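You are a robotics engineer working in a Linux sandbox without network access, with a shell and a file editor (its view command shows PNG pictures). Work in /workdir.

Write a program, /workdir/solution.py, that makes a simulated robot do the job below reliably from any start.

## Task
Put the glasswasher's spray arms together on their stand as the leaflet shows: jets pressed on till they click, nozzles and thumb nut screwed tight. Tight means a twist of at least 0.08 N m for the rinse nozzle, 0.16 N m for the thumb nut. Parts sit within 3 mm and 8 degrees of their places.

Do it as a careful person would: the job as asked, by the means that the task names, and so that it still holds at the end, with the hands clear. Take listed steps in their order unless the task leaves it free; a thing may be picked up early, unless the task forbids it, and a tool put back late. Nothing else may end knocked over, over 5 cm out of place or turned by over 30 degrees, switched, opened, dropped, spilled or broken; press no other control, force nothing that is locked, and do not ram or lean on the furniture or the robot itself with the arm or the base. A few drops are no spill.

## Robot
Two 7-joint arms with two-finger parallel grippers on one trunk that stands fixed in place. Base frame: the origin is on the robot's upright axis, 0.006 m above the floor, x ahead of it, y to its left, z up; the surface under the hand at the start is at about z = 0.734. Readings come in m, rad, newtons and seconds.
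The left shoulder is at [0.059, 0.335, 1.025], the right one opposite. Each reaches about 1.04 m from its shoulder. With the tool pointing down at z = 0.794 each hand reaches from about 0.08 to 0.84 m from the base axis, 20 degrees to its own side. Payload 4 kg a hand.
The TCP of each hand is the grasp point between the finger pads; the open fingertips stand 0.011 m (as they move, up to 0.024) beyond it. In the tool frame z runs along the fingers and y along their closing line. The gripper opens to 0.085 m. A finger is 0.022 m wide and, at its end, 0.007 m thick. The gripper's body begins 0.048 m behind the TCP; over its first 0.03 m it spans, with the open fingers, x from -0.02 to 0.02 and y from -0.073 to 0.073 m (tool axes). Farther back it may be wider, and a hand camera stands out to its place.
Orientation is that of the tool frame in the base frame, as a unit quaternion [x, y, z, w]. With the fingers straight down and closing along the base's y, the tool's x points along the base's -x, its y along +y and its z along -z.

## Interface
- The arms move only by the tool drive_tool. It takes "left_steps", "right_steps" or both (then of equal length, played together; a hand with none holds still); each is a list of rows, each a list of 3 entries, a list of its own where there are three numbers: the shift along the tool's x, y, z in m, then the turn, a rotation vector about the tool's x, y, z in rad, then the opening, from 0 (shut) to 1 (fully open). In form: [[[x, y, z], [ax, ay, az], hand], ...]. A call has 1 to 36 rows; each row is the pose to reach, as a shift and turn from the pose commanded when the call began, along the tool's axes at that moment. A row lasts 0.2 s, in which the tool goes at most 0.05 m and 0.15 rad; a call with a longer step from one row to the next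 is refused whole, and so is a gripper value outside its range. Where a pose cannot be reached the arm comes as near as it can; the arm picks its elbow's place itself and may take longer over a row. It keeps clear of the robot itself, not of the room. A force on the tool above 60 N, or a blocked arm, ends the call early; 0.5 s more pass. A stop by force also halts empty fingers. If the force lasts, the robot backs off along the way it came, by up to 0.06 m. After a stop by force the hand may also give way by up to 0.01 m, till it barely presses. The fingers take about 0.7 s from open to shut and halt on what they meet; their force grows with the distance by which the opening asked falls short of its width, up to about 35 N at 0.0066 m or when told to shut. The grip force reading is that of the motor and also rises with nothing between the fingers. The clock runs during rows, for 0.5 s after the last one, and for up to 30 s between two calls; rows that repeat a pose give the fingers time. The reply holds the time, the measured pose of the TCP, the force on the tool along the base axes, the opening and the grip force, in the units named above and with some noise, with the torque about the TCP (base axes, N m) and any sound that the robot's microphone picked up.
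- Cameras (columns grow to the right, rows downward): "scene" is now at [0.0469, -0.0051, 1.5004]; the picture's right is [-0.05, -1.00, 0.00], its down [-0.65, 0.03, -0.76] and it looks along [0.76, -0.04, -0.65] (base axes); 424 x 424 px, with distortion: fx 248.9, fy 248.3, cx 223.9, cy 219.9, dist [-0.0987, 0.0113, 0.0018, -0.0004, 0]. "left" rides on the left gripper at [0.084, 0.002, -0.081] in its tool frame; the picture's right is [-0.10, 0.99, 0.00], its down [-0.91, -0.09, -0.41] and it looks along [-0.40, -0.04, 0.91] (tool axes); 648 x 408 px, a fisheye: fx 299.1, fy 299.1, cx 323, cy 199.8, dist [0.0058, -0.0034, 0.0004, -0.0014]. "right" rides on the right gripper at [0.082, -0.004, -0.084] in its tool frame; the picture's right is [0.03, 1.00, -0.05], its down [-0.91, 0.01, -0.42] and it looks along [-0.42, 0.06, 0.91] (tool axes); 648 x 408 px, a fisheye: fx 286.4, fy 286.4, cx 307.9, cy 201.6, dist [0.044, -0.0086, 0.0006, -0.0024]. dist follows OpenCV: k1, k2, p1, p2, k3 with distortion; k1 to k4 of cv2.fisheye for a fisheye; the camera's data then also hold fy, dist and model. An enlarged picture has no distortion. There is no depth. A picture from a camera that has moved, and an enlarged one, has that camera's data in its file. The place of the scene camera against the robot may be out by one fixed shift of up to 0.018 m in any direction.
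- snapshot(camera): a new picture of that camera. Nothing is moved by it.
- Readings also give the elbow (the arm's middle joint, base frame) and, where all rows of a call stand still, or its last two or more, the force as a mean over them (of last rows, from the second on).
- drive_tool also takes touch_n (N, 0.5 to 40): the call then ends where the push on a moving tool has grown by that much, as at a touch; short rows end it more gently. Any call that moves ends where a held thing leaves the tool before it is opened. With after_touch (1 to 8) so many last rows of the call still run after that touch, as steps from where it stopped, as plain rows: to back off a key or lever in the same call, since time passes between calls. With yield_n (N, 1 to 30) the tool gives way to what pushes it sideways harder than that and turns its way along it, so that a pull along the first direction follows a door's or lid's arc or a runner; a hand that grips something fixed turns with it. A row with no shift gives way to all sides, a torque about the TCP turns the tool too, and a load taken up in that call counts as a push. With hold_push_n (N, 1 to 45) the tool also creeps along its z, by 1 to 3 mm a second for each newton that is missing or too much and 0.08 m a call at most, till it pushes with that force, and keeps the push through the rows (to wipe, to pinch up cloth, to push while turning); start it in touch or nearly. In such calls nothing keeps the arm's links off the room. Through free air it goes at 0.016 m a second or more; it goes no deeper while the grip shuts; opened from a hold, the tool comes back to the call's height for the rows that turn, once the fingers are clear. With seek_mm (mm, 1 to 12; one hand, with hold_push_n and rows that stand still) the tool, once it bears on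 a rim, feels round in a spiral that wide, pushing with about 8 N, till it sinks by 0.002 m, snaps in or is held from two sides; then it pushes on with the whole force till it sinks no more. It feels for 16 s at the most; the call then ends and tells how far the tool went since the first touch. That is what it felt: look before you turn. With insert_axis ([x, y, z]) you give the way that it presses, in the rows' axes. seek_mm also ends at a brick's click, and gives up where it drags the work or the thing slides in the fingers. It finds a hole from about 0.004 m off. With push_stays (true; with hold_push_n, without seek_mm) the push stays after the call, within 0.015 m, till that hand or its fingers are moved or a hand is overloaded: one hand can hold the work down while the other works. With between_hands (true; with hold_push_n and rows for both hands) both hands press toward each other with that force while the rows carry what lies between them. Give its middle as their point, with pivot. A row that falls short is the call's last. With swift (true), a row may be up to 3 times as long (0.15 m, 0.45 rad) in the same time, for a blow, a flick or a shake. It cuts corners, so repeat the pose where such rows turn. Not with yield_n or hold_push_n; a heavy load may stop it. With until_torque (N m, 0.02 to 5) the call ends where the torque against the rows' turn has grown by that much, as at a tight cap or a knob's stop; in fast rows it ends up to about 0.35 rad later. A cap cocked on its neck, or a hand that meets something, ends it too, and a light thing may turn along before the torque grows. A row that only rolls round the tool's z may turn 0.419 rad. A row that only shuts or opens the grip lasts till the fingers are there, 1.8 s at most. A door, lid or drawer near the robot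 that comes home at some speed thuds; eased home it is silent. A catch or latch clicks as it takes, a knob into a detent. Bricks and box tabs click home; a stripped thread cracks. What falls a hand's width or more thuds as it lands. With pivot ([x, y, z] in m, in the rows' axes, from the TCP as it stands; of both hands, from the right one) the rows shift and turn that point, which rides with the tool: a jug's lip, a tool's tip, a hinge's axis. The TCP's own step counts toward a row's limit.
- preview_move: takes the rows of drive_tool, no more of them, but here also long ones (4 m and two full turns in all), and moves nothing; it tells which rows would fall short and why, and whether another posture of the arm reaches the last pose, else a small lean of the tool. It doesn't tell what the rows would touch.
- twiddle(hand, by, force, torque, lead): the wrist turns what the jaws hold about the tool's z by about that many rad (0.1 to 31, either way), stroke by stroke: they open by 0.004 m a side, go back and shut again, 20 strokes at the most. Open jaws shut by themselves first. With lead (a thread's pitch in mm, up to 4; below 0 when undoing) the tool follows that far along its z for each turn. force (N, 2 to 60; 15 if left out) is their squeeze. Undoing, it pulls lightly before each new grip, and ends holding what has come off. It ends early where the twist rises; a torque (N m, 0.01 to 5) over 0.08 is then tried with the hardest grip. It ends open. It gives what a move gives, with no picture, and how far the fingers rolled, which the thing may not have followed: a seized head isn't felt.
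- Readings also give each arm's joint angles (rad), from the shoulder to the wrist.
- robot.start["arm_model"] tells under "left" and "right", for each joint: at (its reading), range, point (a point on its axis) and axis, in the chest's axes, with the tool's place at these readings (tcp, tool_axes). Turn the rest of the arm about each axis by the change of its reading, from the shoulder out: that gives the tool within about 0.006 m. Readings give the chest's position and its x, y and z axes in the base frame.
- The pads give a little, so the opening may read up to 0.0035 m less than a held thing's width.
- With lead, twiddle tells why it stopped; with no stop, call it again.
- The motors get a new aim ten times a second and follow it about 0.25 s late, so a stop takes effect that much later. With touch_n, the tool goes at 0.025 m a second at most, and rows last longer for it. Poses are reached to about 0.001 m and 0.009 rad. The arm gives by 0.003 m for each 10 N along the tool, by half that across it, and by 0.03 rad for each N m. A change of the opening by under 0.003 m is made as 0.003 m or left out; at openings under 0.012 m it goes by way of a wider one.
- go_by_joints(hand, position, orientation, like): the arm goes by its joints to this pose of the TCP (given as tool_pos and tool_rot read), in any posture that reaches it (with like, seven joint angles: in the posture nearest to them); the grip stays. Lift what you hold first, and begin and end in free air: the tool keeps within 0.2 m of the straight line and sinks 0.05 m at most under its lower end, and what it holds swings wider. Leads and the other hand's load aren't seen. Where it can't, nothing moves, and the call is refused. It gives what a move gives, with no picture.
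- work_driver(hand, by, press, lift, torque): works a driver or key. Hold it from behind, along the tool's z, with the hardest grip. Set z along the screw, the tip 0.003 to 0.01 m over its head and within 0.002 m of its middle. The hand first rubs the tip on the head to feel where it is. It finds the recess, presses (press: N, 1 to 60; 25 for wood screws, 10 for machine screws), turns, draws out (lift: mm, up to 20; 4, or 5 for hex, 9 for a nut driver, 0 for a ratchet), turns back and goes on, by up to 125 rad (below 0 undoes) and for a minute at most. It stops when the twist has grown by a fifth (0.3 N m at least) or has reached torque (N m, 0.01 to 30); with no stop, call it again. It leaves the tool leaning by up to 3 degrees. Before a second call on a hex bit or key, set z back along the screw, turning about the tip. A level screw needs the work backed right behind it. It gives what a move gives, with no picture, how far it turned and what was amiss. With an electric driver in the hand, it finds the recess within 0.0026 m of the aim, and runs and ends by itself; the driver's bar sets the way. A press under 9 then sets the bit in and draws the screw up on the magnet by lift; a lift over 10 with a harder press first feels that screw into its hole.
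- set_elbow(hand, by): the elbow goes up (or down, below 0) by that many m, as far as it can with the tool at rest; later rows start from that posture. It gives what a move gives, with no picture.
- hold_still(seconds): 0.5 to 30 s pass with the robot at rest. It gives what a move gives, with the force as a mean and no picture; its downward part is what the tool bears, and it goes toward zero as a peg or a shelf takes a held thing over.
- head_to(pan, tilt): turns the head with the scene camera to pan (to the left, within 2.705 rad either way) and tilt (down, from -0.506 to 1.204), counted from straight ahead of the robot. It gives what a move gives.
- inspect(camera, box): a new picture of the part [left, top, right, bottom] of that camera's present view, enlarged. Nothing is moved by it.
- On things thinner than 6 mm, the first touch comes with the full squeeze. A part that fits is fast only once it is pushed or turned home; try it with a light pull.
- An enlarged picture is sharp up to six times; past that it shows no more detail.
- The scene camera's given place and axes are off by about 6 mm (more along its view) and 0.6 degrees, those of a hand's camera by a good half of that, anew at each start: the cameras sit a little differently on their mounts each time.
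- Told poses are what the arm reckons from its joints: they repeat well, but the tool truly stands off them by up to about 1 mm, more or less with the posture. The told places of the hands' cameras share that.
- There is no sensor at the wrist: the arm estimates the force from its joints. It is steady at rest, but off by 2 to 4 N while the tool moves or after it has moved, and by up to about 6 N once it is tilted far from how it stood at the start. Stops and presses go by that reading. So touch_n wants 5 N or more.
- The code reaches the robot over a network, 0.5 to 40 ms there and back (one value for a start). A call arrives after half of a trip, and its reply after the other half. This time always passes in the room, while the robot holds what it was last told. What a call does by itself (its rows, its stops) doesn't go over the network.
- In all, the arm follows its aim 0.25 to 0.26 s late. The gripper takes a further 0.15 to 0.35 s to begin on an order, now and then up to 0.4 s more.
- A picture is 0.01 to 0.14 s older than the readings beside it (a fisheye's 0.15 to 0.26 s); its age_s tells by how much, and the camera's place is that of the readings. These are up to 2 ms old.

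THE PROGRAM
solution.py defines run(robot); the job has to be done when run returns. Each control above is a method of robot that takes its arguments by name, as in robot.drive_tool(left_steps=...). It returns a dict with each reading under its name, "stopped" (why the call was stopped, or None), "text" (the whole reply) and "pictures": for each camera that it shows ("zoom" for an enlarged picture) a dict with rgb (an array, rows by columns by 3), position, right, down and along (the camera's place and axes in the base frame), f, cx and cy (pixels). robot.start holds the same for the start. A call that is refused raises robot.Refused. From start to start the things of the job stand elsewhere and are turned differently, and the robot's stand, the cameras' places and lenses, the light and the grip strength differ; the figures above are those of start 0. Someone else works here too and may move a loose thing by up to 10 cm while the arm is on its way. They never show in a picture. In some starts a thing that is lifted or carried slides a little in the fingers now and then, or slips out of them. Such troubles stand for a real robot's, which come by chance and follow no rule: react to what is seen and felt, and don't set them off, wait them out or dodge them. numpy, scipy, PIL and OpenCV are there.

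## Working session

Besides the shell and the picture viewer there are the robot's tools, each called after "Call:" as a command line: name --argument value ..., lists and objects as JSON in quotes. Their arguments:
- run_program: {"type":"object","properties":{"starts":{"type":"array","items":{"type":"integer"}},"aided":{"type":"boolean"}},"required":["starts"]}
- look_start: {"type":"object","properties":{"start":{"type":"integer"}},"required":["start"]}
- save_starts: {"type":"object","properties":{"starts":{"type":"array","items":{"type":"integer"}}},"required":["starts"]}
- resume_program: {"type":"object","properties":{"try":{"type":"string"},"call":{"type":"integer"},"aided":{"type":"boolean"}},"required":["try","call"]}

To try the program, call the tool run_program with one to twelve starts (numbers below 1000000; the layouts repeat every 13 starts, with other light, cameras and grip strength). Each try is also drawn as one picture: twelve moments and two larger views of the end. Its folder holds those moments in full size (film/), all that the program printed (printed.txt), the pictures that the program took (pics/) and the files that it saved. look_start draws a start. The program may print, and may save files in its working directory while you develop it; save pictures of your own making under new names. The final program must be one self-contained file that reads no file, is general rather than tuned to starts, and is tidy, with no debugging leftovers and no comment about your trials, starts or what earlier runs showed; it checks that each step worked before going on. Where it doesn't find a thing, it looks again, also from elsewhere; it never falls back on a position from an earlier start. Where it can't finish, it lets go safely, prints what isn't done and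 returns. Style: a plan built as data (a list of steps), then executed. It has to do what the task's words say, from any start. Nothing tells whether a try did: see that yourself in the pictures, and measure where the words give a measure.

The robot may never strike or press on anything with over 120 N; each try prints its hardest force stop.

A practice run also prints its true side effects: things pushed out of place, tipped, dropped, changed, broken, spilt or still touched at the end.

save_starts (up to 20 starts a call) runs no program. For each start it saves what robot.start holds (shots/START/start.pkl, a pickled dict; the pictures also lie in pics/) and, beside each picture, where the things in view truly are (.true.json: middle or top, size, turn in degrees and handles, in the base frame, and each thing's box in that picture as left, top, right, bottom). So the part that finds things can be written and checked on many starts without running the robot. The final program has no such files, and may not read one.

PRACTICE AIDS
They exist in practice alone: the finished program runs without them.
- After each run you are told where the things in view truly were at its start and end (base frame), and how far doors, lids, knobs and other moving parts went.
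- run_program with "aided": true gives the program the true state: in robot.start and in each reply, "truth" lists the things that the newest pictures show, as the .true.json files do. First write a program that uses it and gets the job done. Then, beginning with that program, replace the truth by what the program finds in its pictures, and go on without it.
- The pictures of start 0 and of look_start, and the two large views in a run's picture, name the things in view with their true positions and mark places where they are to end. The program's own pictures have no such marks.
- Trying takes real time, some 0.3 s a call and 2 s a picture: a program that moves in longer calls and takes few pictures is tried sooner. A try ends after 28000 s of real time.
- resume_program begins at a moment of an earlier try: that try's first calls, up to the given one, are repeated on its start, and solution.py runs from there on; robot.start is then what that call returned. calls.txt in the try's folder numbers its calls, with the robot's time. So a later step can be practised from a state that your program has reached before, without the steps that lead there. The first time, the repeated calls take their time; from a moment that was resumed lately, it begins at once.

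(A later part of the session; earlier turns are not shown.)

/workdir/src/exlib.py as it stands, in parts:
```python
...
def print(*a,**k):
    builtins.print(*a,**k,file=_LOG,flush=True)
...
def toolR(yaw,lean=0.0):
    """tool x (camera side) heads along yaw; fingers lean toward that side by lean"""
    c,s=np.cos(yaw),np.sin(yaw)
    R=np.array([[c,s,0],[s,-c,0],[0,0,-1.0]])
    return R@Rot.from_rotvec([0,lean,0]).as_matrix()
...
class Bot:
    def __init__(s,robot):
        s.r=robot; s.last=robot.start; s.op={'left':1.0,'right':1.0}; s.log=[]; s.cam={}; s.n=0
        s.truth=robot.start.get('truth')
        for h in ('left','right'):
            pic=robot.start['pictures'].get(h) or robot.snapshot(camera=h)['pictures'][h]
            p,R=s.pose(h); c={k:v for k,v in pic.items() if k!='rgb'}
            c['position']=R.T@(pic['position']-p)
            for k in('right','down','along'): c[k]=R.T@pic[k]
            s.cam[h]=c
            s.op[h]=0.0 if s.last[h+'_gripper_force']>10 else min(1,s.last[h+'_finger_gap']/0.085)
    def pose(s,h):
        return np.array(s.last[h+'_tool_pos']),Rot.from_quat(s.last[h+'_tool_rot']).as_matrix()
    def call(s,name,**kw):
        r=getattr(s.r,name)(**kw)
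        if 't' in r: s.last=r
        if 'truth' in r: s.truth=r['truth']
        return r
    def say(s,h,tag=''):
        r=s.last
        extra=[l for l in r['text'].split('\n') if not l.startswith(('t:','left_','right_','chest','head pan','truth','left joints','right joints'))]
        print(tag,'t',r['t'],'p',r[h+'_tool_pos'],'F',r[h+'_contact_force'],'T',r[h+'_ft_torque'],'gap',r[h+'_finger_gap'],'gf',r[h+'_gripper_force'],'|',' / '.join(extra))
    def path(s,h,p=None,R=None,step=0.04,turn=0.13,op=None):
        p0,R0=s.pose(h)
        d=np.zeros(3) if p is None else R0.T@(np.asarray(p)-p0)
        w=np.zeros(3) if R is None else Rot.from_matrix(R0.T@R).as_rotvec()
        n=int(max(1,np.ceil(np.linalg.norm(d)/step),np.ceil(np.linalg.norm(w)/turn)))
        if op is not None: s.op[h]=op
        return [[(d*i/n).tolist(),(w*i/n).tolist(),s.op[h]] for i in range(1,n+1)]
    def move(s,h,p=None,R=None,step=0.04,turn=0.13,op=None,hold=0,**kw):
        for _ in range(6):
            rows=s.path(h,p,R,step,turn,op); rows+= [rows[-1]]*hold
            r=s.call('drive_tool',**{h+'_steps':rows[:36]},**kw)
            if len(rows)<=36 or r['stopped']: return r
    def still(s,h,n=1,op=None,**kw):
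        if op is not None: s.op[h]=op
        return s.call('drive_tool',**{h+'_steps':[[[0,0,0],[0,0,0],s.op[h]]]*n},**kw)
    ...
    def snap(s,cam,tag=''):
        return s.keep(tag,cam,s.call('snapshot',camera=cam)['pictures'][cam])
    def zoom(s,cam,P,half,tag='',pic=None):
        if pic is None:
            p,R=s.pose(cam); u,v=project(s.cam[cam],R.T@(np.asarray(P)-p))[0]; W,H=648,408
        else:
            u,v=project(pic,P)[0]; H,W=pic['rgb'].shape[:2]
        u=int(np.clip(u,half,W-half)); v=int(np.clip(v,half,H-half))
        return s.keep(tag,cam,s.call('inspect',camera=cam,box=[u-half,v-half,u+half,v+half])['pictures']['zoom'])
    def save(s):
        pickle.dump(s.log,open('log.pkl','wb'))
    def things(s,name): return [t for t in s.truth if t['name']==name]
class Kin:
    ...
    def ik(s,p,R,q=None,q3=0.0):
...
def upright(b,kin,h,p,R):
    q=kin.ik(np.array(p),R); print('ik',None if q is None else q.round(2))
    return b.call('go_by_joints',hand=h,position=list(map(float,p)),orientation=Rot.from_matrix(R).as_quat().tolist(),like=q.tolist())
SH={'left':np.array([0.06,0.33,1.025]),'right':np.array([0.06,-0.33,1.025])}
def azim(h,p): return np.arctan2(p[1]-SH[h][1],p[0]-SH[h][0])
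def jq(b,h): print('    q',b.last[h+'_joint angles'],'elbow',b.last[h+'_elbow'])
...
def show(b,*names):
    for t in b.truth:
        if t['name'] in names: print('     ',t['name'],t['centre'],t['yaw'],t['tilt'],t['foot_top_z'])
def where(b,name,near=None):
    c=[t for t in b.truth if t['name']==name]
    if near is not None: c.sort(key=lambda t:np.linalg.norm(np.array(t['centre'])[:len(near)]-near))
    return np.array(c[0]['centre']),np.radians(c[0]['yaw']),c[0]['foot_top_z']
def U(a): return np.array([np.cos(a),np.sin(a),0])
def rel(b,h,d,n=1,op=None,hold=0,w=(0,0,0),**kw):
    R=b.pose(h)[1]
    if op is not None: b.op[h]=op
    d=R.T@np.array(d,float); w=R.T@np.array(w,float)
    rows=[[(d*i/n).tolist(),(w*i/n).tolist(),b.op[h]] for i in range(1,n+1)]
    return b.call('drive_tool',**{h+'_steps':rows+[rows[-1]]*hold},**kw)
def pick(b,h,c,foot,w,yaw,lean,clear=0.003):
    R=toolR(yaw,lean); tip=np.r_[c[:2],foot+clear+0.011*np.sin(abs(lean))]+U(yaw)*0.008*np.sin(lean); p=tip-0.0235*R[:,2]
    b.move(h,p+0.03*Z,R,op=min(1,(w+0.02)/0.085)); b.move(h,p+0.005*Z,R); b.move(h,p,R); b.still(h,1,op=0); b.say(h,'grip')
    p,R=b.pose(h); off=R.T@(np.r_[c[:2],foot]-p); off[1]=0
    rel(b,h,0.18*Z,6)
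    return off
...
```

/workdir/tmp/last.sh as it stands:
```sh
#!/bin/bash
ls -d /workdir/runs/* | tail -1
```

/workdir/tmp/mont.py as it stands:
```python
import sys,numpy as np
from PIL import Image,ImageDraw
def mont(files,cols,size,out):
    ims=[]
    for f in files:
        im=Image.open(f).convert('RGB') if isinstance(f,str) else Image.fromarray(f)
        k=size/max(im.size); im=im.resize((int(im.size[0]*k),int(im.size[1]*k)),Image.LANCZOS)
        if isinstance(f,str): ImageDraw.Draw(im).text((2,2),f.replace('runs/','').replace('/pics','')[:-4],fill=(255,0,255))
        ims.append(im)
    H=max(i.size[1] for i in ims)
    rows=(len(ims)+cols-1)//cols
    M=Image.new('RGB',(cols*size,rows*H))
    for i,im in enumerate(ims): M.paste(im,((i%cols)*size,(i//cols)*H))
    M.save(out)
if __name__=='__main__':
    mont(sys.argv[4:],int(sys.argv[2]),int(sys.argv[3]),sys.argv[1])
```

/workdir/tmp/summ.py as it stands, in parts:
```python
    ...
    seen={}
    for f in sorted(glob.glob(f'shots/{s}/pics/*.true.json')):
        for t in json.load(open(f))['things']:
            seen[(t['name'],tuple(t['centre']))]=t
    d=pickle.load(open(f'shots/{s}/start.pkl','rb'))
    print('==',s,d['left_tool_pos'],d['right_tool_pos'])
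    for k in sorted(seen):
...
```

```bash
cd /workdir
cat src/exlib.py - > solution.py <<'E'
def run(robot):
    b=Bot(robot); h='right'
    def st(name,ref):
        b.snap(h)
        t=[t for t in b.truth if t['name']==name and t['centre'][2]>0.8]+b.things(ref)
        print('      ',[(x['centre'],x['yaw'],x['tilt'],x['foot_top_z']) for x in t],b.last[h+'_joint angles'])
    for i in range(2):
        r=b.call('twiddle',hand=h,by=4,force=15,torque=0.15,lead=1.0); b.say(h,'twiddle'); st('rinse nozzle','rinse arm')
    rel(b,h,0.06*Z,3)
    upright(b,Kin(robot.start,h),h,[0.55,-0.3,0.96],toolR(0))
    b.snap(h)
    s0,sy,ft=where(b,'spindle stand'); top=np.r_[s0[:2],ft[1]]
    for name,w,clear,depth,near in (('bearing bush',0.033,0.004,0.032,[0.548,-0.384]),('thumb nut',0.036,0.004,0.02,None)):
        b.snap(h); c,y,ft=where(b,name,near)
        b.move(h,c+[-0.03,0,0.12],toolR(0)); b.snap(h); c,_,ft=where(b,name,near)
        off=pick(b,h,c,ft[0],w,0,0,clear)
        R=toolR(0.5)
        b.move(h,top+0.02*Z-R@off,R); b.zoom(h,top+0.02*Z,110)
        b.move(h,top+0.003*Z-R@off,R); b.say(h,'over')
        rel(b,h,-depth*Z,15,touch_n=6); b.say(h,'down'); st(name,'rinse arm')
        if name=='thumb nut': break
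        b.still(h,1,op=(w+0.015)/0.085); st(name,'rinse arm')
        rel(b,h,0.06*Z,3); b.move(h,[0.6,-0.3,0.95],toolR(0))
    st(name,'spindle stand')
    for i in range(5):
        r=b.call('twiddle',hand=h,by=6.28,force=15,torque=0.25,lead=1.25); b.say(h,'twiddle'); st(name,'spindle stand')
        if r['stopped']: break
    b.zoom(h,top,110)
    b.save()
E
```

```text
(no output)
```

Call:
resume_program --try "012_start0" --call 222 --aided true

```text
start 0: the program ran to its end; ended at 508 s after 51 calls; force stops 0; side effects: the hand isn't clear of spray nut; picture: runs/014_start0/film.png
truly, at the start (base frame, m): spindle stand middle [0.729, -0.067, 0.806], turned -69.0 degrees; bearing bush middle [0.573, -0.329, 0.745], turned -89.0 degrees; wash arm middle [0.743, 0.354, 0.752], turned -10.0 degrees; spacer sleeve middle [0.744, -0.363, 0.754], turned 157.0 degrees; rinse arm middle [0.677, -0.484, 0.749], turned -16.0 degrees; bearing bush middle [0.548, -0.384, 0.745], turned 11.0 degrees; wash jet middle [0.791, 0.259, 0.747], turned 75.0 degrees; wash jet middle [0.689, 0.273, 0.747], turned -137.0 degrees; wash jet middle [0.675, 0.203, 0.747], turned 87.0 degrees; wash jet middle [0.776, 0.178, 0.747], turned 176.0 degrees; rinse nozzle middle [0.655, -0.345, 0.749], turned 145.0 degrees; rinse nozzle middle [0.632, -0.388, 0.749], turned -6.0 degrees; thumb nut middle [0.718, -0.422, 0.748], turned -159.0 degrees; parts tray middle [0.673, -0.405, 0.741], turned -95.0 degrees; parts tray middle [0.736, 0.269, 0.741], turned -93.0 degrees
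truly, at the end (base frame, m): spindle stand middle [0.621, -0.068, 0.806], turned -76.0 degrees; wash arm middle [0.621, -0.069, 0.785], turned -78.0 degrees; spacer sleeve middle [0.621, -0.069, 0.812], turned 166.0 degrees; rinse arm middle [0.621, -0.068, 0.841], turned 12.0 degrees; bearing bush middle [0.621, -0.068, 0.858], turned 41.0 degrees; wash jet middle [0.791, 0.259, 0.747], turned 75.0 degrees; wash jet middle [0.607, -0.001, 0.801], turned -136.0 degrees; wash jet middle [0.595, 0.056, 0.801], turned 90.0 degrees; wash jet middle [0.776, 0.178, 0.747], turned 176.0 degrees; rinse nozzle middle [0.521, -0.089, 0.849], turned -131.0 degrees; rinse nozzle middle [0.632, -0.388, 0.749], turned -6.0 degrees; thumb nut middle [0.621, -0.068, 0.878], turned -130.0 degrees; parts tray middle [0.736, 0.269, 0.741], turned -93.0 degrees; parts tray middle [0.673, -0.405, 0.741], turned -95.0 degrees
```

```bash
cd /workdir; d=$(tmp/last.sh); cat $d/log.txt | cut -c1-330; grep -B1 twiddle $d/calls.txt; tail -1 $d/calls.txt
```

```text
twiddle t 301.7 p [0.5222, -0.0905, 0.8741] F [-0.7, -0.5, 1.3] T [0.0, -0.2, -0.14] gap 0.0335 gf 0.1 | fingers rolled: 1.658 / strokes: 3 / stopped: the twist at the wrist rose to the torque asked for
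       [([0.521, -0.09, 0.849], -129.0, 3, [0.837, 0.861]), ([0.621, -0.068, 0.841], 12.0, 3, [0.822, 0.86])] [-0.122, 1.026, -1.244, 1.47, 0.967, 1.335, 1.475]
twiddle t 313.5 p [0.5215, -0.0887, 0.8746] F [-0.2, 0.6, 0.3] T [0.01, 0.0, -0.21] gap 0.0324 gf 0.0 | fingers rolled: 0.035 / strokes: 2 / stopped: the twist at the wrist rose to the torque asked for
       [([0.521, -0.088, 0.849], -131.0, 3, [0.837, 0.861]), ([0.621, -0.068, 0.841], 11.0, 3, [0.822, 0.859])] [-0.119, 1.012, -1.222, 1.471, 0.942, 1.312, 1.426]
ik [ 0.06  0.5   0.    1.48  0.    1.16 -0.06]
grip t 325.6 p [0.5471, -0.3841, 0.7651] F [0.2, 0.4, 2.3] T [-0.1, 0.06, 0.03] gap 0.0335 gf 34.3 | 
over t 331.8 p [0.6206, -0.067, 0.9095] F [0.1, -0.2, 0.4] T [-0.11, 0.13, -0.19] gap 0.0335 gf 35.0 | 
down t 335.4 p [0.6205, -0.0681, 0.8779] F [0.1, -2.2, 1.7] T [-0.25, -0.04, 0.08] gap 0.0335 gf 34.2 | 
       [([0.621, -0.068, 0.858], 40.0, 0, [0.85, 0.865]), ([0.621, -0.068, 0.84], 11.0, 2, [0.825, 0.856])] [0.387, 0.885, -0.113, 1.03, 0.096, 1.237, 0.012]
       [([0.621, -0.068, 0.858], 41.0, 3, [0.849, 0.866]), ([0.621, -0.068, 0.841], 11.0, 3, [0.822, 0.859])] [0.389, 0.887, -0.113, 1.031, 0.096, 1.234, 0.01]
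grip t 345.5 p [0.7177, -0.4222, 0.7652] F [0.6, 0.6, 1.1] T [-0.24, 0.05, -0.3] gap 0.0356 gf 34.9 | 
over t 350.6 p [0.6196, -0.0681, 0.908] F [-0.7, 0.6, -1.2] T [-0.14, -0.36, -0.26] gap 0.0356 gf 34.9 | 
down t 353.1 p [0.6207, -0.0684, 0.9017] F [-0.3, 1.2, 0.8] T [-0.17, -0.22, -0.1] gap 0.0356 gf 35.4 | stopped in row 10 (right hand): the force on the tool changed by as much as was asked; the commanded pose now lies on the row's line, as far along as the tool got
       [([0.621, -0.068, 0.885], -130.0, 0, [0.874, 0.895]), ([0.621, -0.068, 0.841], 11.0, 3, [0.822, 0.859])] [0.398, 0.857, -0.091, 1.009, 0.077, 1.278, 0.028]
       [([0.621, -0.068, 0.885], -130.0, 0, [0.874, 0.895]), ([0.621, -0.068, 0.806], -76.0, 0, [0.734, 0.878])] [0.398, 0.857, -0.091, 1.009, 0.077, 1.278, 0.028]
twiddle t 375.9 p [0.6202, -0.0685, 0.9003] F [-0.8, 1.1, 0.5] T [-0.22, -0.07, -0.05] gap 0.0521 gf 0.0 | fingers rolled: 6.283 / strokes: 3
       [([0.621, -0.068, 0.883], -130.0, 0, [0.873, 0.894]), ([0.621, -0.068, 0.806], -76.0, 0, [0.734, 0.878])] [0.682, 0.894, 0.59, 1.03, -0.466, 1.335, -2.805]
twiddle t 409.0 p [0.6212, -0.068, 0.8995] F [-1.1, -0.2, 0.5] T [-0.1, -0.18, -0.28] gap 0.0521 gf 0.1 | fingers rolled: 6.283 / strokes: 3
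       [([0.621, -0.068, 0.882], -130.0, 0, [0.871, 0.893]), ([0.621, -0.068, 0.806], -76.0, 0, [0.734, 0.878])] [0.682, 0.895, 0.585, 1.028, -0.457, 1.33, -2.806]
twiddle t 442.2 p [0.6204, -0.0685, 0.8989] F [0.2, -1.0, 0.5] T [0.13, 0.1, -0.2] gap 0.0521 gf 0.1 | fingers rolled: 6.283 / strokes: 3
       [([0.621, -0.068, 0.881], -130.0, 0, [0.87, 0.891]), ([0.621, -0.068, 0.806], -76.0, 0, [0.734, 0.878])] [0.675, 0.892, 0.578, 1.031, -0.459, 1.33, -2.803]
twiddle t 475.3 p [0.6206, -0.0683, 0.8985] F [-0.5, 0.8, 0.9] T [-0.24, -0.06, -0.16] gap 0.0521 gf 0.0 | fingers rolled: 6.283 / strokes: 3
       [([0.621, -0.068, 0.879], -130.0, 0, [0.869, 0.89]), ([0.621, -0.068, 0.806], -76.0, 0, [0.734, 0.878])] [0.677, 0.895, 0.578, 1.026, -0.454, 1.333, -2.801]
twiddle t 508.1 p [0.6205, -0.0683, 0.8984] F [-0.9, -1.2, 1.4] T [0.06, -0.21, 0.03] gap 0.0521 gf 0.1 | fingers rolled: 6.283 / strokes: 3
       [([0.621, -0.068, 0.878], -130.0, 0, [0.867, 0.889]), ([0.621, -0.068, 0.806], -76.0, 0, [0.734, 0.878])] [0.681, 0.897, 0.579, 1.026, -0.45, 1.333, -2.8]
224 285.8 s snapshot
225 301.7 s twiddle
226 301.8 s snapshot
227 313.5 s twiddle
--
262 353.1 s snapshot
263 375.9 s twiddle
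264 375.9 s snapshot
265 409.0 s twiddle
266 409.0 s snapshot
267 442.2 s twiddle
268 442.2 s snapshot
269 475.3 s twiddle
270 475.3 s snapshot
271 508.1 s twiddle
273 508.1 s inspect
```

```bash
cd /workdir
cat src/exlib.py - > solution.py <<'E'
def run(robot):
    b=Bot(robot); h='right'
    def st():
        b.snap(h); show(b,'thumb nut','rinse arm','wash arm','spindle stand')
    rel(b,h,-0.003*Z)
    for i in range(3):
        r=b.call('twiddle',hand=h,by=14,force=15,torque=0.25,lead=1.25); b.say(h,'twiddle'); st()
    rel(b,h,0.04*Z,3)
    c,y,ft=where(b,'rinse arm')
    p=np.r_[c[:2],0.831+0.024]-0.045*U(y)
    upright(b,Kin(robot.start,h),h,p+0.1*Z,toolR(y))
    b.move(h,p+0.05*Z,toolR(y),op=0.4); b.move(h,p,toolR(y),touch_n=8); b.say(h); b.still(h,1,op=0); b.say(h,'grip')
    rel(b,h,c-0.045*U(y+0.15)-(c-0.045*U(y)),5,w=0.15*Z,hold=2); b.say(h,'turned'); st()
    rel(b,h,[0.03,0,0],10,hold=2); b.say(h,'slid'); st()
    rel(b,h,[0.03,0.03,0],10,hold=2); b.say(h,'slid'); st()
    b.still(h,1,op=0.4); b.say(h); st()
    rel(b,h,0.1*Z,3)
    b.zoom(h,c,200)
    b.save()
E
```

```text
(no output)
```

Call:
resume_program --try "014_start0" --call 273 --aided true

```text
start 0: the program ran to its end; ended at 603 s after 24 calls; force stops 0; side effects: none; picture: runs/015_start0/film.png
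truly, at the start (base frame, m): spindle stand middle [0.729, -0.067, 0.806], turned -69.0 degrees; bearing bush middle [0.573, -0.329, 0.745], turned -89.0 degrees; wash arm middle [0.743, 0.354, 0.752], turned -10.0 degrees; spacer sleeve middle [0.744, -0.363, 0.754], turned 157.0 degrees; rinse arm middle [0.677, -0.484, 0.749], turned -16.0 degrees; bearing bush middle [0.548, -0.384, 0.745], turned 11.0 degrees; wash jet middle [0.791, 0.259, 0.747], turned 75.0 degrees; wash jet middle [0.689, 0.273, 0.747], turned -137.0 degrees; wash jet middle [0.675, 0.203, 0.747], turned 87.0 degrees; wash jet middle [0.776, 0.178, 0.747], turned 176.0 degrees; rinse nozzle middle [0.655, -0.345, 0.749], turned 145.0 degrees; rinse nozzle middle [0.632, -0.388, 0.749], turned -6.0 degrees; thumb nut middle [0.718, -0.422, 0.748], turned -159.0 degrees; parts tray middle [0.673, -0.405, 0.741], turned -95.0 degrees; parts tray middle [0.736, 0.269, 0.741], turned -93.0 degrees
truly, at the end (base frame, m): spindle stand middle [0.676, -0.046, 0.806], turned -77.0 degrees; wash arm middle [0.676, -0.046, 0.785], turned -78.0 degrees; spacer sleeve middle [0.676, -0.046, 0.812], turned 172.0 degrees; rinse arm middle [0.676, -0.046, 0.84], turned 20.0 degrees; bearing bush middle [0.676, -0.046, 0.858], turned 50.0 degrees; wash jet middle [0.791, 0.259, 0.747], turned 75.0 degrees; wash jet middle [0.662, 0.022, 0.801], turned -136.0 degrees; wash jet middle [0.65, 0.079, 0.801], turned 90.0 degrees; wash jet middle [0.776, 0.178, 0.747], turned 176.0 degrees; rinse nozzle middle [0.58, -0.08, 0.85], turned -122.0 degrees; rinse nozzle middle [0.632, -0.388, 0.749], turned -6.0 degrees; thumb nut middle [0.676, -0.046, 0.876], turned 164.0 degrees; parts tray middle [0.736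, 0.269, 0.741], turned -93.0 degrees; parts tray middle [0.673, -0.405, 0.741], turned -95.0 degrees
```

```bash
cd /workdir; d=$(tmp/last.sh); cat $d/log.txt | cut -c1-330; tail -1 $d/calls.txt
```

```text
twiddle t 561.4 p [0.6207, -0.068, 0.8962] F [-0.1, -0.1, 1.4] T [-0.04, -0.15, -0.11] gap 0.0516 gf 0.1 | fingers rolled: 6.964 / strokes: 5 / stopped: the twist at the wrist rose to the torque asked for
      spindle stand [0.621, -0.068, 0.806] -76.0 0 [0.734, 0.878]
      wash arm [0.621, -0.069, 0.785] -78.0 0 [0.771, 0.8]
      rinse arm [0.621, -0.068, 0.84] 12.0 3 [0.822, 0.859]
      thumb nut [0.621, -0.068, 0.876] 165.0 0 [0.866, 0.887]
twiddle t 573.5 p [0.6206, -0.068, 0.8965] F [-1.4, -1.0, 2.1] T [0.1, -0.34, -0.24] gap 0.0537 gf 0.0 | fingers rolled: 0.035 / strokes: 2 / stopped: the twist at the wrist rose to the torque asked for
      spindle stand [0.621, -0.068, 0.806] -76.0 0 [0.734, 0.878]
      wash arm [0.621, -0.069, 0.785] -78.0 0 [0.771, 0.8]
      rinse arm [0.621, -0.068, 0.84] 12.0 3 [0.822, 0.859]
      thumb nut [0.621, -0.068, 0.876] 165.0 0 [0.866, 0.887]
twiddle t 585.5 p [0.6207, -0.068, 0.8967] F [-0.1, -0.3, 1.7] T [0.05, -0.07, -0.03] gap 0.0537 gf 0.0 | fingers rolled: 0.035 / strokes: 2 / stopped: the twist at the wrist rose to the torque asked for
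      spindle stand [0.621, -0.068, 0.806] -76.0 0 [0.734, 0.878]
      wash arm [0.621, -0.069, 0.785] -78.0 0 [0.771, 0.8]
      rinse arm [0.621, -0.068, 0.84] 12.0 3 [0.822, 0.858]
      thumb nut [0.621, -0.068, 0.876] 164.0 0 [0.866, 0.887]
ik [ 0.45  0.7   0.    1.13  0.    1.31 -0.24]
 t 591.3 p [0.5772, -0.0768, 0.8551] F [-0.2, -0.1, 0.7] T [-0.05, -0.16, 0.02] gap 0.0343 gf 0.0 | 
grip t 592.6 p [0.5772, -0.0774, 0.855] F [-0.3, -0.5, 1.3] T [-0.01, -0.08, -0.15] gap 0.0149 gf 34.5 | 
turned t 594.6 p [0.579, -0.0836, 0.8553] F [-2.2, -2.5, 2.1] T [-0.02, 0.29, -0.2] gap 0.0149 gf 34.9 | 
      spindle stand [0.621, -0.068, 0.806] -76.0 0 [0.734, 0.878]
      wash arm [0.621, -0.069, 0.785] -78.0 0 [0.771, 0.8]
      rinse arm [0.621, -0.068, 0.84] 20.0 3 [0.823, 0.858]
      thumb nut [0.621, -0.068, 0.876] 164.0 0 [0.866, 0.887]
slid t 597.5 p [0.6001, -0.0819, 0.8552] F [-15.4, -1.2, 6.2] T [-0.32, 0.39, -0.03] gap 0.0149 gf 34.7 | 
      spindle stand [0.641, -0.065, 0.806] -75.0 0 [0.734, 0.878]
      wash arm [0.641, -0.066, 0.785] -76.0 0 [0.771, 0.8]
      rinse arm [0.641, -0.066, 0.84] 21.0 2 [0.823, 0.858]
      thumb nut [0.641, -0.065, 0.876] 166.0 0 [0.866, 0.887]
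slid t 600.4 p [0.635, -0.0607, 0.8547] F [-11.7, -10.2, 3.6] T [-0.21, 0.0, -0.29] gap 0.0149 gf 34.8 | 
      spindle stand [0.676, -0.046, 0.806] -77.0 0 [0.734, 0.878]
      wash arm [0.676, -0.046, 0.785] -78.0 0 [0.771, 0.8]
      rinse arm [0.676, -0.046, 0.84] 20.0 3 [0.822, 0.859]
      thumb nut [0.676, -0.046, 0.876] 164.0 0 [0.866, 0.887]
 t 602.0 p [0.635, -0.0607, 0.8549] F [-0.5, -0.5, 1.0] T [0.14, -0.25, 0.03] gap 0.0343 gf 0.1 | 
      spindle stand [0.676, -0.046, 0.806] -77.0 0 [0.734, 0.878]
      wash arm [0.676, -0.046, 0.785] -78.0 0 [0.771, 0.8]
      rinse arm [0.676, -0.046, 0.84] 20.0 3 [0.822, 0.859]
      thumb nut [0.676, -0.046, 0.876] 164.0 0 [0.866, 0.887]
297 603.1 s inspect
```

Call:
save_starts --starts '[13,14,15,16,17,18,19,21,22,23,24,25,26,27,28,29,30,31,32,33]'

```text
shots/13: start.pkl, pics/000_scene.true.json, pics/000_right.true.json, pics/000_left.true.json
shots/14: start.pkl, pics/000_scene.true.json, pics/000_right.true.json, pics/000_left.true.json
shots/15: start.pkl, pics/000_scene.true.json, pics/000_right.true.json, pics/000_left.true.json
shots/16: start.pkl, pics/000_scene.true.json, pics/000_right.true.json, pics/000_left.true.json
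shots/17: start.pkl, pics/000_scene.true.json, pics/000_right.true.json, pics/000_left.true.json
shots/18: start.pkl, pics/000_scene.true.json, pics/000_right.true.json, pics/000_left.true.json
shots/19: start.pkl, pics/000_scene.true.json, pics/000_right.true.json, pics/000_left.true.json
shots/21: start.pkl, pics/000_scene.true.json, pics/000_right.true.json, pics/000_left.true.json
shots/22: start.pkl, pics/000_scene.true.json, pics/000_right.true.json, pics/000_left.true.json
shots/23: start.pkl, pics/000_scene.true.json, pics/000_right.true.json, pics/000_left.true.json
shots/24: start.pkl, pics/000_scene.true.json, pics/000_right.true.json, pics/000_left.true.json
shots/25: start.pkl, pics/000_scene.true.json, pics/000_right.true.json, pics/000_left.true.json
shots/26: start.pkl, pics/000_scene.true.json, pics/000_right.true.json, pics/000_left.true.json
shots/27: start.pkl, pics/000_scene.true.json, pics/000_right.true.json, pics/000_left.true.json
shots/28: start.pkl, pics/000_scene.true.json, pics/000_right.true.json, pics/000_left.true.json
shots/29: start.pkl, pics/000_scene.true.json, pics/000_right.true.json, pics/000_left.true.json
shots/30: start.pkl, pics/000_scene.true.json, pics/000_right.true.json, pics/000_left.true.json
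shots/31: start.pkl, pics/000_scene.true.json, pics/000_right.true.json, pics/000_left.true.json
shots/32: start.pkl, pics/000_scene.true.json, pics/000_right.true.json, pics/000_left.true.json
shots/33: start.pkl, pics/000_scene.true.json, pics/000_right.true.json, pics/000_left.true.json
```

```bash
cd /workdir
python3 - <<'E'
import json,glob,pickle,os
import numpy as np
S={}
for s in range(34):
    if not os.path.exists(f'shots/{s}'): continue
    seen={}
    for f in sorted(glob.glob(f'shots/{s}/pics/*.true.json')):
        for t in json.load(open(f))['things']: seen[(t['name'],tuple(t['centre']))]=t
    S[s]=seen
    for t in seen.values():
        if t['tilt']: print(s,t)
for s in (0,13,26,1,14,27,8,21):
    d=pickle.load(open(f'shots/{s}/start.pkl','rb'))
    print(s,[(t['centre'],t['size']) for t in S[s].values() if t['name'] in('spindle stand','wash arm')],d['right_tool_pos'],[(k,v['rgb'].shape[:2],v['f'],v.get('model')) for k,v in d['pictures'].items()])
R={}
for s in range(13):
    L=[t for t in S[s].values() if t['name']=='wash arm'][0]['size'][0]
    for t in S[s].values(): R.setdefault(t['name'],[]).append(np.array(t['size'])/L*298)
for k,v in R.items(): print(k,np.mean(v,0).round(2),np.std(v,0).round(2))
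print({(k,v['rgb'].shape,v.get('model')) for s in S for k,v in pickle.load(open(f'shots/{s}/start.pkl','rb'))['pictures'].items()})
for s in range(13):
    P=[t for t in S[s].values() if t['size'][0]<0.05]
    print(s,len(P),round(min(np.linalg.norm(np.subtract(a['centre'],b['centre'])[:2])-a['size'][0]/2-b['size'][0]/2 for a in P for b in P if a is not b),3),end='; ')
E
python3 tmp/mont.py tmp/a.png 4 430 shots/{13,14,15,16,17,18,19,21,22,23,24,25,27,29,31,33}/pics/000_right.png
```

```text
0 [([0.729, -0.067, 0.806], [0.16, 0.128, 0.145]), ([0.743, 0.354, 0.752], [0.298, 0.051, 0.029])] [0.4833, -0.2475, 1.0081] [('scene', (424, 424), 248.9, 'radial'), ('right', (408, 648), 286.4, 'fisheye'), ('left', (408, 648), 299.1, 'fisheye')]
13 [([0.729, -0.067, 0.806], [0.16, 0.128, 0.145]), ([0.743, 0.354, 0.752], [0.298, 0.051, 0.029])] [0.4796, -0.2548, 1.0683] [('scene', (424, 424), 229.9, 'radial'), ('right', (408, 648), 335.9, 'fisheye'), ('left', (408, 648), 309.7, 'fisheye')]
26 [([0.729, -0.067, 0.806], [0.16, 0.128, 0.145]), ([0.743, 0.354, 0.752], [0.298, 0.051, 0.029])] [0.4847, -0.3303, 1.007] [('scene', (424, 424), 222.6, 'radial'), ('right', (408, 648), 311.6, 'fisheye'), ('left', (408, 648), 313.5, 'fisheye')]
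1 [([0.724, -0.079, 0.812], [0.139, 0.111, 0.126]), ([0.679, 0.3, 0.765], [0.259, 0.044, 0.025])] [0.4584, -0.293, 1.0313] [('scene', (424, 424), 215.6, 'radial'), ('right', (408, 648), 312.7, 'fisheye'), ('left', (408, 648), 303.6, 'fisheye')]
14 [([0.724, -0.079, 0.812], [0.139, 0.111, 0.126]), ([0.679, 0.3, 0.765], [0.259, 0.044, 0.025])] [0.4922, -0.2311, 1.0155] [('scene', (424, 424), 181.7, 'radial'), ('right', (408, 648), 310.5, 'fisheye'), ('left', (408, 648), 308.9, 'fisheye')]
27 [([0.724, -0.079, 0.812], [0.139, 0.111, 0.126]), ([0.679, 0.3, 0.765], [0.259, 0.044, 0.025])] [0.4676, -0.2768, 1.0787] [('scene', (424, 424), 208.9, 'radial'), ('right', (408, 648), 304.9, 'fisheye'), ('left', (408, 648), 321.4, 'fisheye')]
8 [([0.632, -0.458, 0.816], [0.146, 0.117, 0.133]), ([0.834, -0.162, 0.766], [0.273, 0.046, 0.026])] [0.3418, -0.529, 1.0473] [('scene', (424, 424), 234.0, 'radial'), ('right', (408, 648), 302.8, 'fisheye'), ('left', (408, 648), 305.0, 'fisheye')]
21 [([0.632, -0.458, 0.816], [0.146, 0.117, 0.133]), ([0.834, -0.162, 0.766], [0.273, 0.046, 0.026])] [0.4601, -0.5951, 1.0432] [('scene', (424, 424), 208.4, 'radial'), ('right', (408, 648), 310.2, 'fisheye'), ('left', (408, 648), 292.5, 'fisheye')]
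spindle stand [159.62 127.7  145.02] [0.27 0.31 0.19]
bearing bush [34.15 32.33 14.94] [0.29 0.3  0.27]
wash arm [298.    50.55  28.8 ] [0.   0.33 0.28]
spacer sleeve [26.67 25.28 32.01] [0.31 0.3  0.27]
rinse arm [251.14  36.44  23.22] [0.31 0.31 0.31]
wash jet [19.13 19.13 19.13] [0.33 0.33 0.33]
rinse nozzle [22.09 22.09 22.09] [0.26 0.26 0.26]
thumb nut [36.11 36.11 21.18] [0.31 0.31 0.36]
parts tray [285.04 344.81  14.74] [17.49 20.19  0.62]
glasswasher arm set leaflet [442.26 203.23 279.05] [0. 0. 0.]
{('right', (408, 648, 3), 'fisheye'), ('left', (408, 648, 3), 'fisheye'), ('scene', (424, 424, 3), 'radial')}
0 10 0.026; 1 10 0.03; 2 10 0.036; 3 10 0.02; 4 10 0.018; 5 10 0.028; 6 10 0.03; 7 10 0.027; 8 9 0.018; 9 9 0.022; 10 10 0.028; 11 10 0.013; 12 10 0.027; 
```

View /workdir/tmp/a.png

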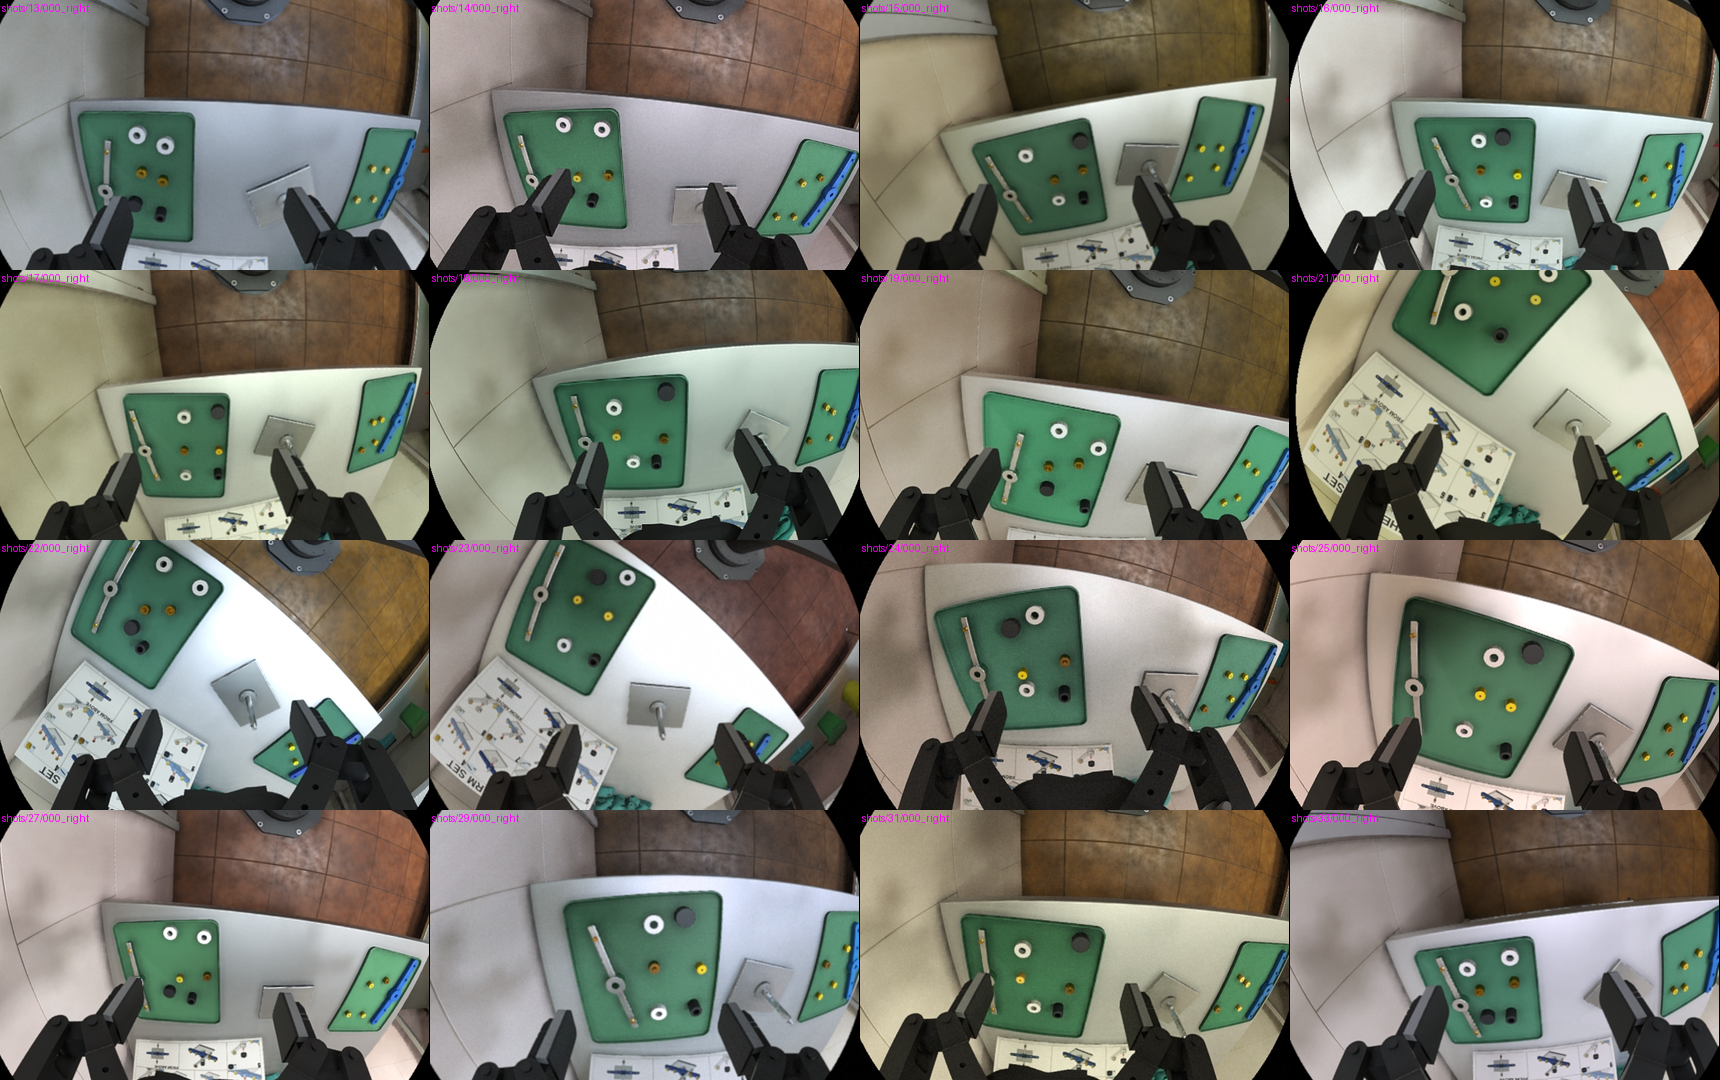

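```bash
cd /workdir
cat src/exlib.py - > solution.py <<'E'
def run(robot):
    b=Bot(robot); K={h:Kin(robot.start,h) for h in SH}
    T={}
    for t in b.truth: T.setdefault(t['name'],[]).append(t)
    def get(n,i=0):
        t=T[n][i]; return np.r_[t['centre'][:2],t['foot_top_z'][1]],np.radians(t['yaw'])
    upright(b,K['right'],'right',[0.48,-0.28,1.0],toolR(0))
    upright(b,K['left'],'left',[0.48,0.3,1.0],toolR(0))
    def view(h,tag,P,dyaw,lean,off,half):
        R=toolR(azim(h,P)+dyaw,lean); p=P-R@np.array(off)
        q=K[h].ik(p,R,q3=0.25 if h=='right' else 0)
        if q is None: print('skip',tag,dyaw,lean); return
        b.call('go_by_joints',hand=h,position=p.tolist(),orientation=Rot.from_matrix(R).as_quat().tolist(),like=q.tolist()); p1=b.pose(h)[0]
        b.still(h,1); print(tag,(p1-p)*1e3,(b.pose(h)[0]-p)*1e3,b.last['t'])
        b.zoom(h,P,half,tag)
    cal=[(0,0,(0.0,0,0.09)),(0,0.6,(0,0,0.09)),(0,0.3,(0.06,0.05,0.1)),(0,0.3,(0.06,-0.05,0.1)),(1.2,0,(0.02,0,0.08)),(-1.2,0,(0.02,0,0.08)),(0,0,(0.09,0,0.08)),(0,0.2,(0,0,0.18))]
    three=[(0,0,(0.085,0,0.06)),(0,0,(0.01,0,0.06)),(1.2,0,(0.01,0,0.06))]
    h='right'
    for v in cal: view(h,'bush',get('bearing bush')[0],*v,60)
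    for n,tag in (('rinse nozzle','nozzle'),('thumb nut','nut'),('spacer sleeve','sleeve')):
        for v in three: view(h,tag,get(n)[0]-0.008*Z*0,*v,60)
    P,y=get('rinse arm')
    for v in three[:2]: view(h,'rinse',P,*v,70); view(h,'stud',P-0.1*U(y),*v,60)
    view(h,'rinseall',P,0,0.3,(0.02,0,0.14),180)
    b.move(h,[0.6,-0.3,1.0]); b.say(h); jq(b,h)
    P,y=get('spindle stand')
    for v in [(0,0.5,(0.02,0,0.06)),(0,0.15,(0.0,0,0.06)),(1.0,0.2,(0.03,0,0.06))]:
        view(h,'tip',P,*v,54); b.zoom(h,P-0.12*Z,130,'stand')
    b.move(h,[0.55,-0.2,1.0],toolR(-0.6)); jq(b,h)
    b.call('set_elbow',hand=h,by=0.2); b.say(h); jq(b,h)
    upright(b,K['right'],'right',[0.45,-0.3,1.0],toolR(0))
    h='left'; P,y=get('wash arm')
    for v in cal: view(h,'wash',P,*v,75)
    for v in three: view(h,'peg',P-0.128*U(y),*v,60)
    view(h,'washall',P,0,0.3,(0.02,0,0.15),195)
    for v in three: view(h,'jet',get('wash jet',2)[0],*v,54)
    b.save()
E
```

```text
(no output)
```

Call:
run_program --starts '[0]' --aided true

```text
start 0: the program ran to its end; ended at 189 s after 129 calls; force stops 0; side effects: none; picture: runs/017_start0/film.png
truly, at the start (base frame, m): spindle stand middle [0.729, -0.067, 0.806], turned -69.0 degrees; bearing bush middle [0.573, -0.329, 0.745], turned -89.0 degrees; wash arm middle [0.743, 0.354, 0.752], turned -10.0 degrees; spacer sleeve middle [0.744, -0.363, 0.754], turned 157.0 degrees; rinse arm middle [0.677, -0.484, 0.749], turned -16.0 degrees; bearing bush middle [0.548, -0.384, 0.745], turned 11.0 degrees; wash jet middle [0.791, 0.259, 0.747], turned 75.0 degrees; wash jet middle [0.689, 0.273, 0.747], turned -137.0 degrees; wash jet middle [0.675, 0.203, 0.747], turned 87.0 degrees; wash jet middle [0.776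, 0.178, 0.747], turned 176.0 degrees; rinse nozzle middle [0.655, -0.345, 0.749], turned 145.0 degrees; rinse nozzle middle [0.632, -0.388, 0.749], turned -6.0 degrees; thumb nut middle [0.718, -0.422, 0.748], turned -159.0 degrees; parts tray middle [0.673, -0.405, 0.741], turned -95.0 degrees; parts tray middle [0.736, 0.269, 0.741], turned -93.0 degrees
truly, at the end (base frame, m): spindle stand middle [0.729, -0.067, 0.806], turned -69.0 degrees; bearing bush middle [0.573, -0.329, 0.745], turned -89.0 degrees; wash arm middle [0.743, 0.354, 0.752], turned -10.0 degrees; spacer sleeve middle [0.744, -0.363, 0.754], turned 157.0 degrees; rinse arm middle [0.677, -0.484, 0.749], turned -16.0 degrees; bearing bush middle [0.548, -0.384, 0.745], turned 11.0 degrees; wash jet middle [0.791, 0.259, 0.747], turned 75.0 degrees; wash jet middle [0.689, 0.273, 0.747], turned -137.0 degrees; wash jet middle [0.675, 0.203, 0.747], turned 87.0 degrees; wash jet middle [0.776, 0.178, 0.747], turned 176.0 degrees; rinse nozzle middle [0.684, -0.393, 0.749], turned 140.0 degrees; rinse nozzle middle [0.632, -0.388, 0.749], turned -6.0 degrees; thumb nut middle [0.718, -0.422, 0.748], turned -159.0 degrees; parts tray middle [0.736, 0.269, 0.741], turned -93.0 degrees; parts tray middle [0.673, -0.405, 0.741], turned -95.0 degrees
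```

```bash
cd /workdir; d=$(tmp/last.sh); cat $d/log.txt | cut -c1-200 | grep -E "skip|bush|q \[| t "; python3 - <<E
import pickle,sys
sys.path.insert(0,'tmp')
from mont import mont
L=pickle.load(open('$d/log.pkl','rb'))
print([(i,e['tag']) for i,e in enumerate(L)])
seen={};sel=[]
for e in L:
    seen[e['tag']]=seen.get(e['tag'],0)+1
    if seen[e['tag']]==(1 if e['tag'] in('bush','wash','washall','rinseall') else 2): sel.append(e['pic']['rgb'])
mont(sel,5,340,'tmp/a.png')
E
```

```text
bush [ 0.  -0.5 -0.5] [-0.1 -0.3 -0.2] 19.4
bush [ 0.0177 -0.2009  0.4198] [ 0.1177 -0.1009  0.4198] 27.9
bush [0.5695 0.2694 0.0976] [ 0.3695  0.2694 -0.1024] 36.2
bush [ 0.2746 -0.0308  0.1976] [ 0.1746 -0.0308  0.1976] 39.4
bush [-0.0892 -0.2451 -0.4   ] [ 0.1108 -0.2451  0.    ] 42.6
bush [ 0.3835 -0.2266  0.    ] [ 0.3835 -0.2266  0.    ] 51.1
bush [-0.0002 -0.2246  0.1   ] [ 0.1998 -0.2246 -0.1   ] 56.1
bush [ 0.6604 -0.1303  0.788 ] [ 0.0604 -0.1303  0.188 ] 58.2
 t 109.3 p [0.6003, -0.3003, 1.0005] F [-0.3, -0.1, 0.6] T [0.0, 0.19, -0.08] gap 0.0853 gf 0.0 | 
    q [0.346, 0.403, 0.339, 1.564, -0.054, 0.909, -0.267] elbow [0.2191, -0.279, 1.411]
    q [0.695, 0.567, 0.756, 1.365, -0.389, 1.353, -0.538] elbow [0.2411, -0.1881, 1.377]
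 t 126.3 p [0.5501, -0.2004, 0.999] F [1.5, 0.1, 0.9] T [-0.02, 0.28, -0.16] gap 0.0853 gf 0.0 | right hand out of reach, approached as far as the arm can: row 1
    q [0.447, 0.508, 0.318, 1.349, -0.159, 1.302, -0.723] elbow [0.2491, -0.2459, 1.3909]
[(0, 'bush'), (1, 'bush'), (2, 'bush'), (3, 'bush'), (4, 'bush'), (5, 'bush'), (6, 'bush'), (7, 'bush'), (8, 'nozzle'), (9, 'nozzle'), (10, 'nozzle'), (11, 'nut'), (12, 'nut'), (13, 'nut'), (14, 'sleeve'), (15, 'sleeve'), (16, 'sleeve'), (17, 'rinse'), (18, 'stud'), (19, 'rinse'), (20, 'stud'), (21, 'rinseall'), (22, 'tip'), (23, 'stand'), (24, 'tip'), (25, 'stand'), (26, 'tip'), (27, 'stand'), (28, 'wash'), (29, 'wash'), (30, 'wash'), (31, 'wash'), (32, 'wash'), (33, 'wash'), (34, 'wash'), (35, 'wash'), (36, 'peg'), (37, 'peg'), (38, 'peg'), (39, 'washall'), (40, 'jet'), (41, 'jet'), (42, 'jet')]
```

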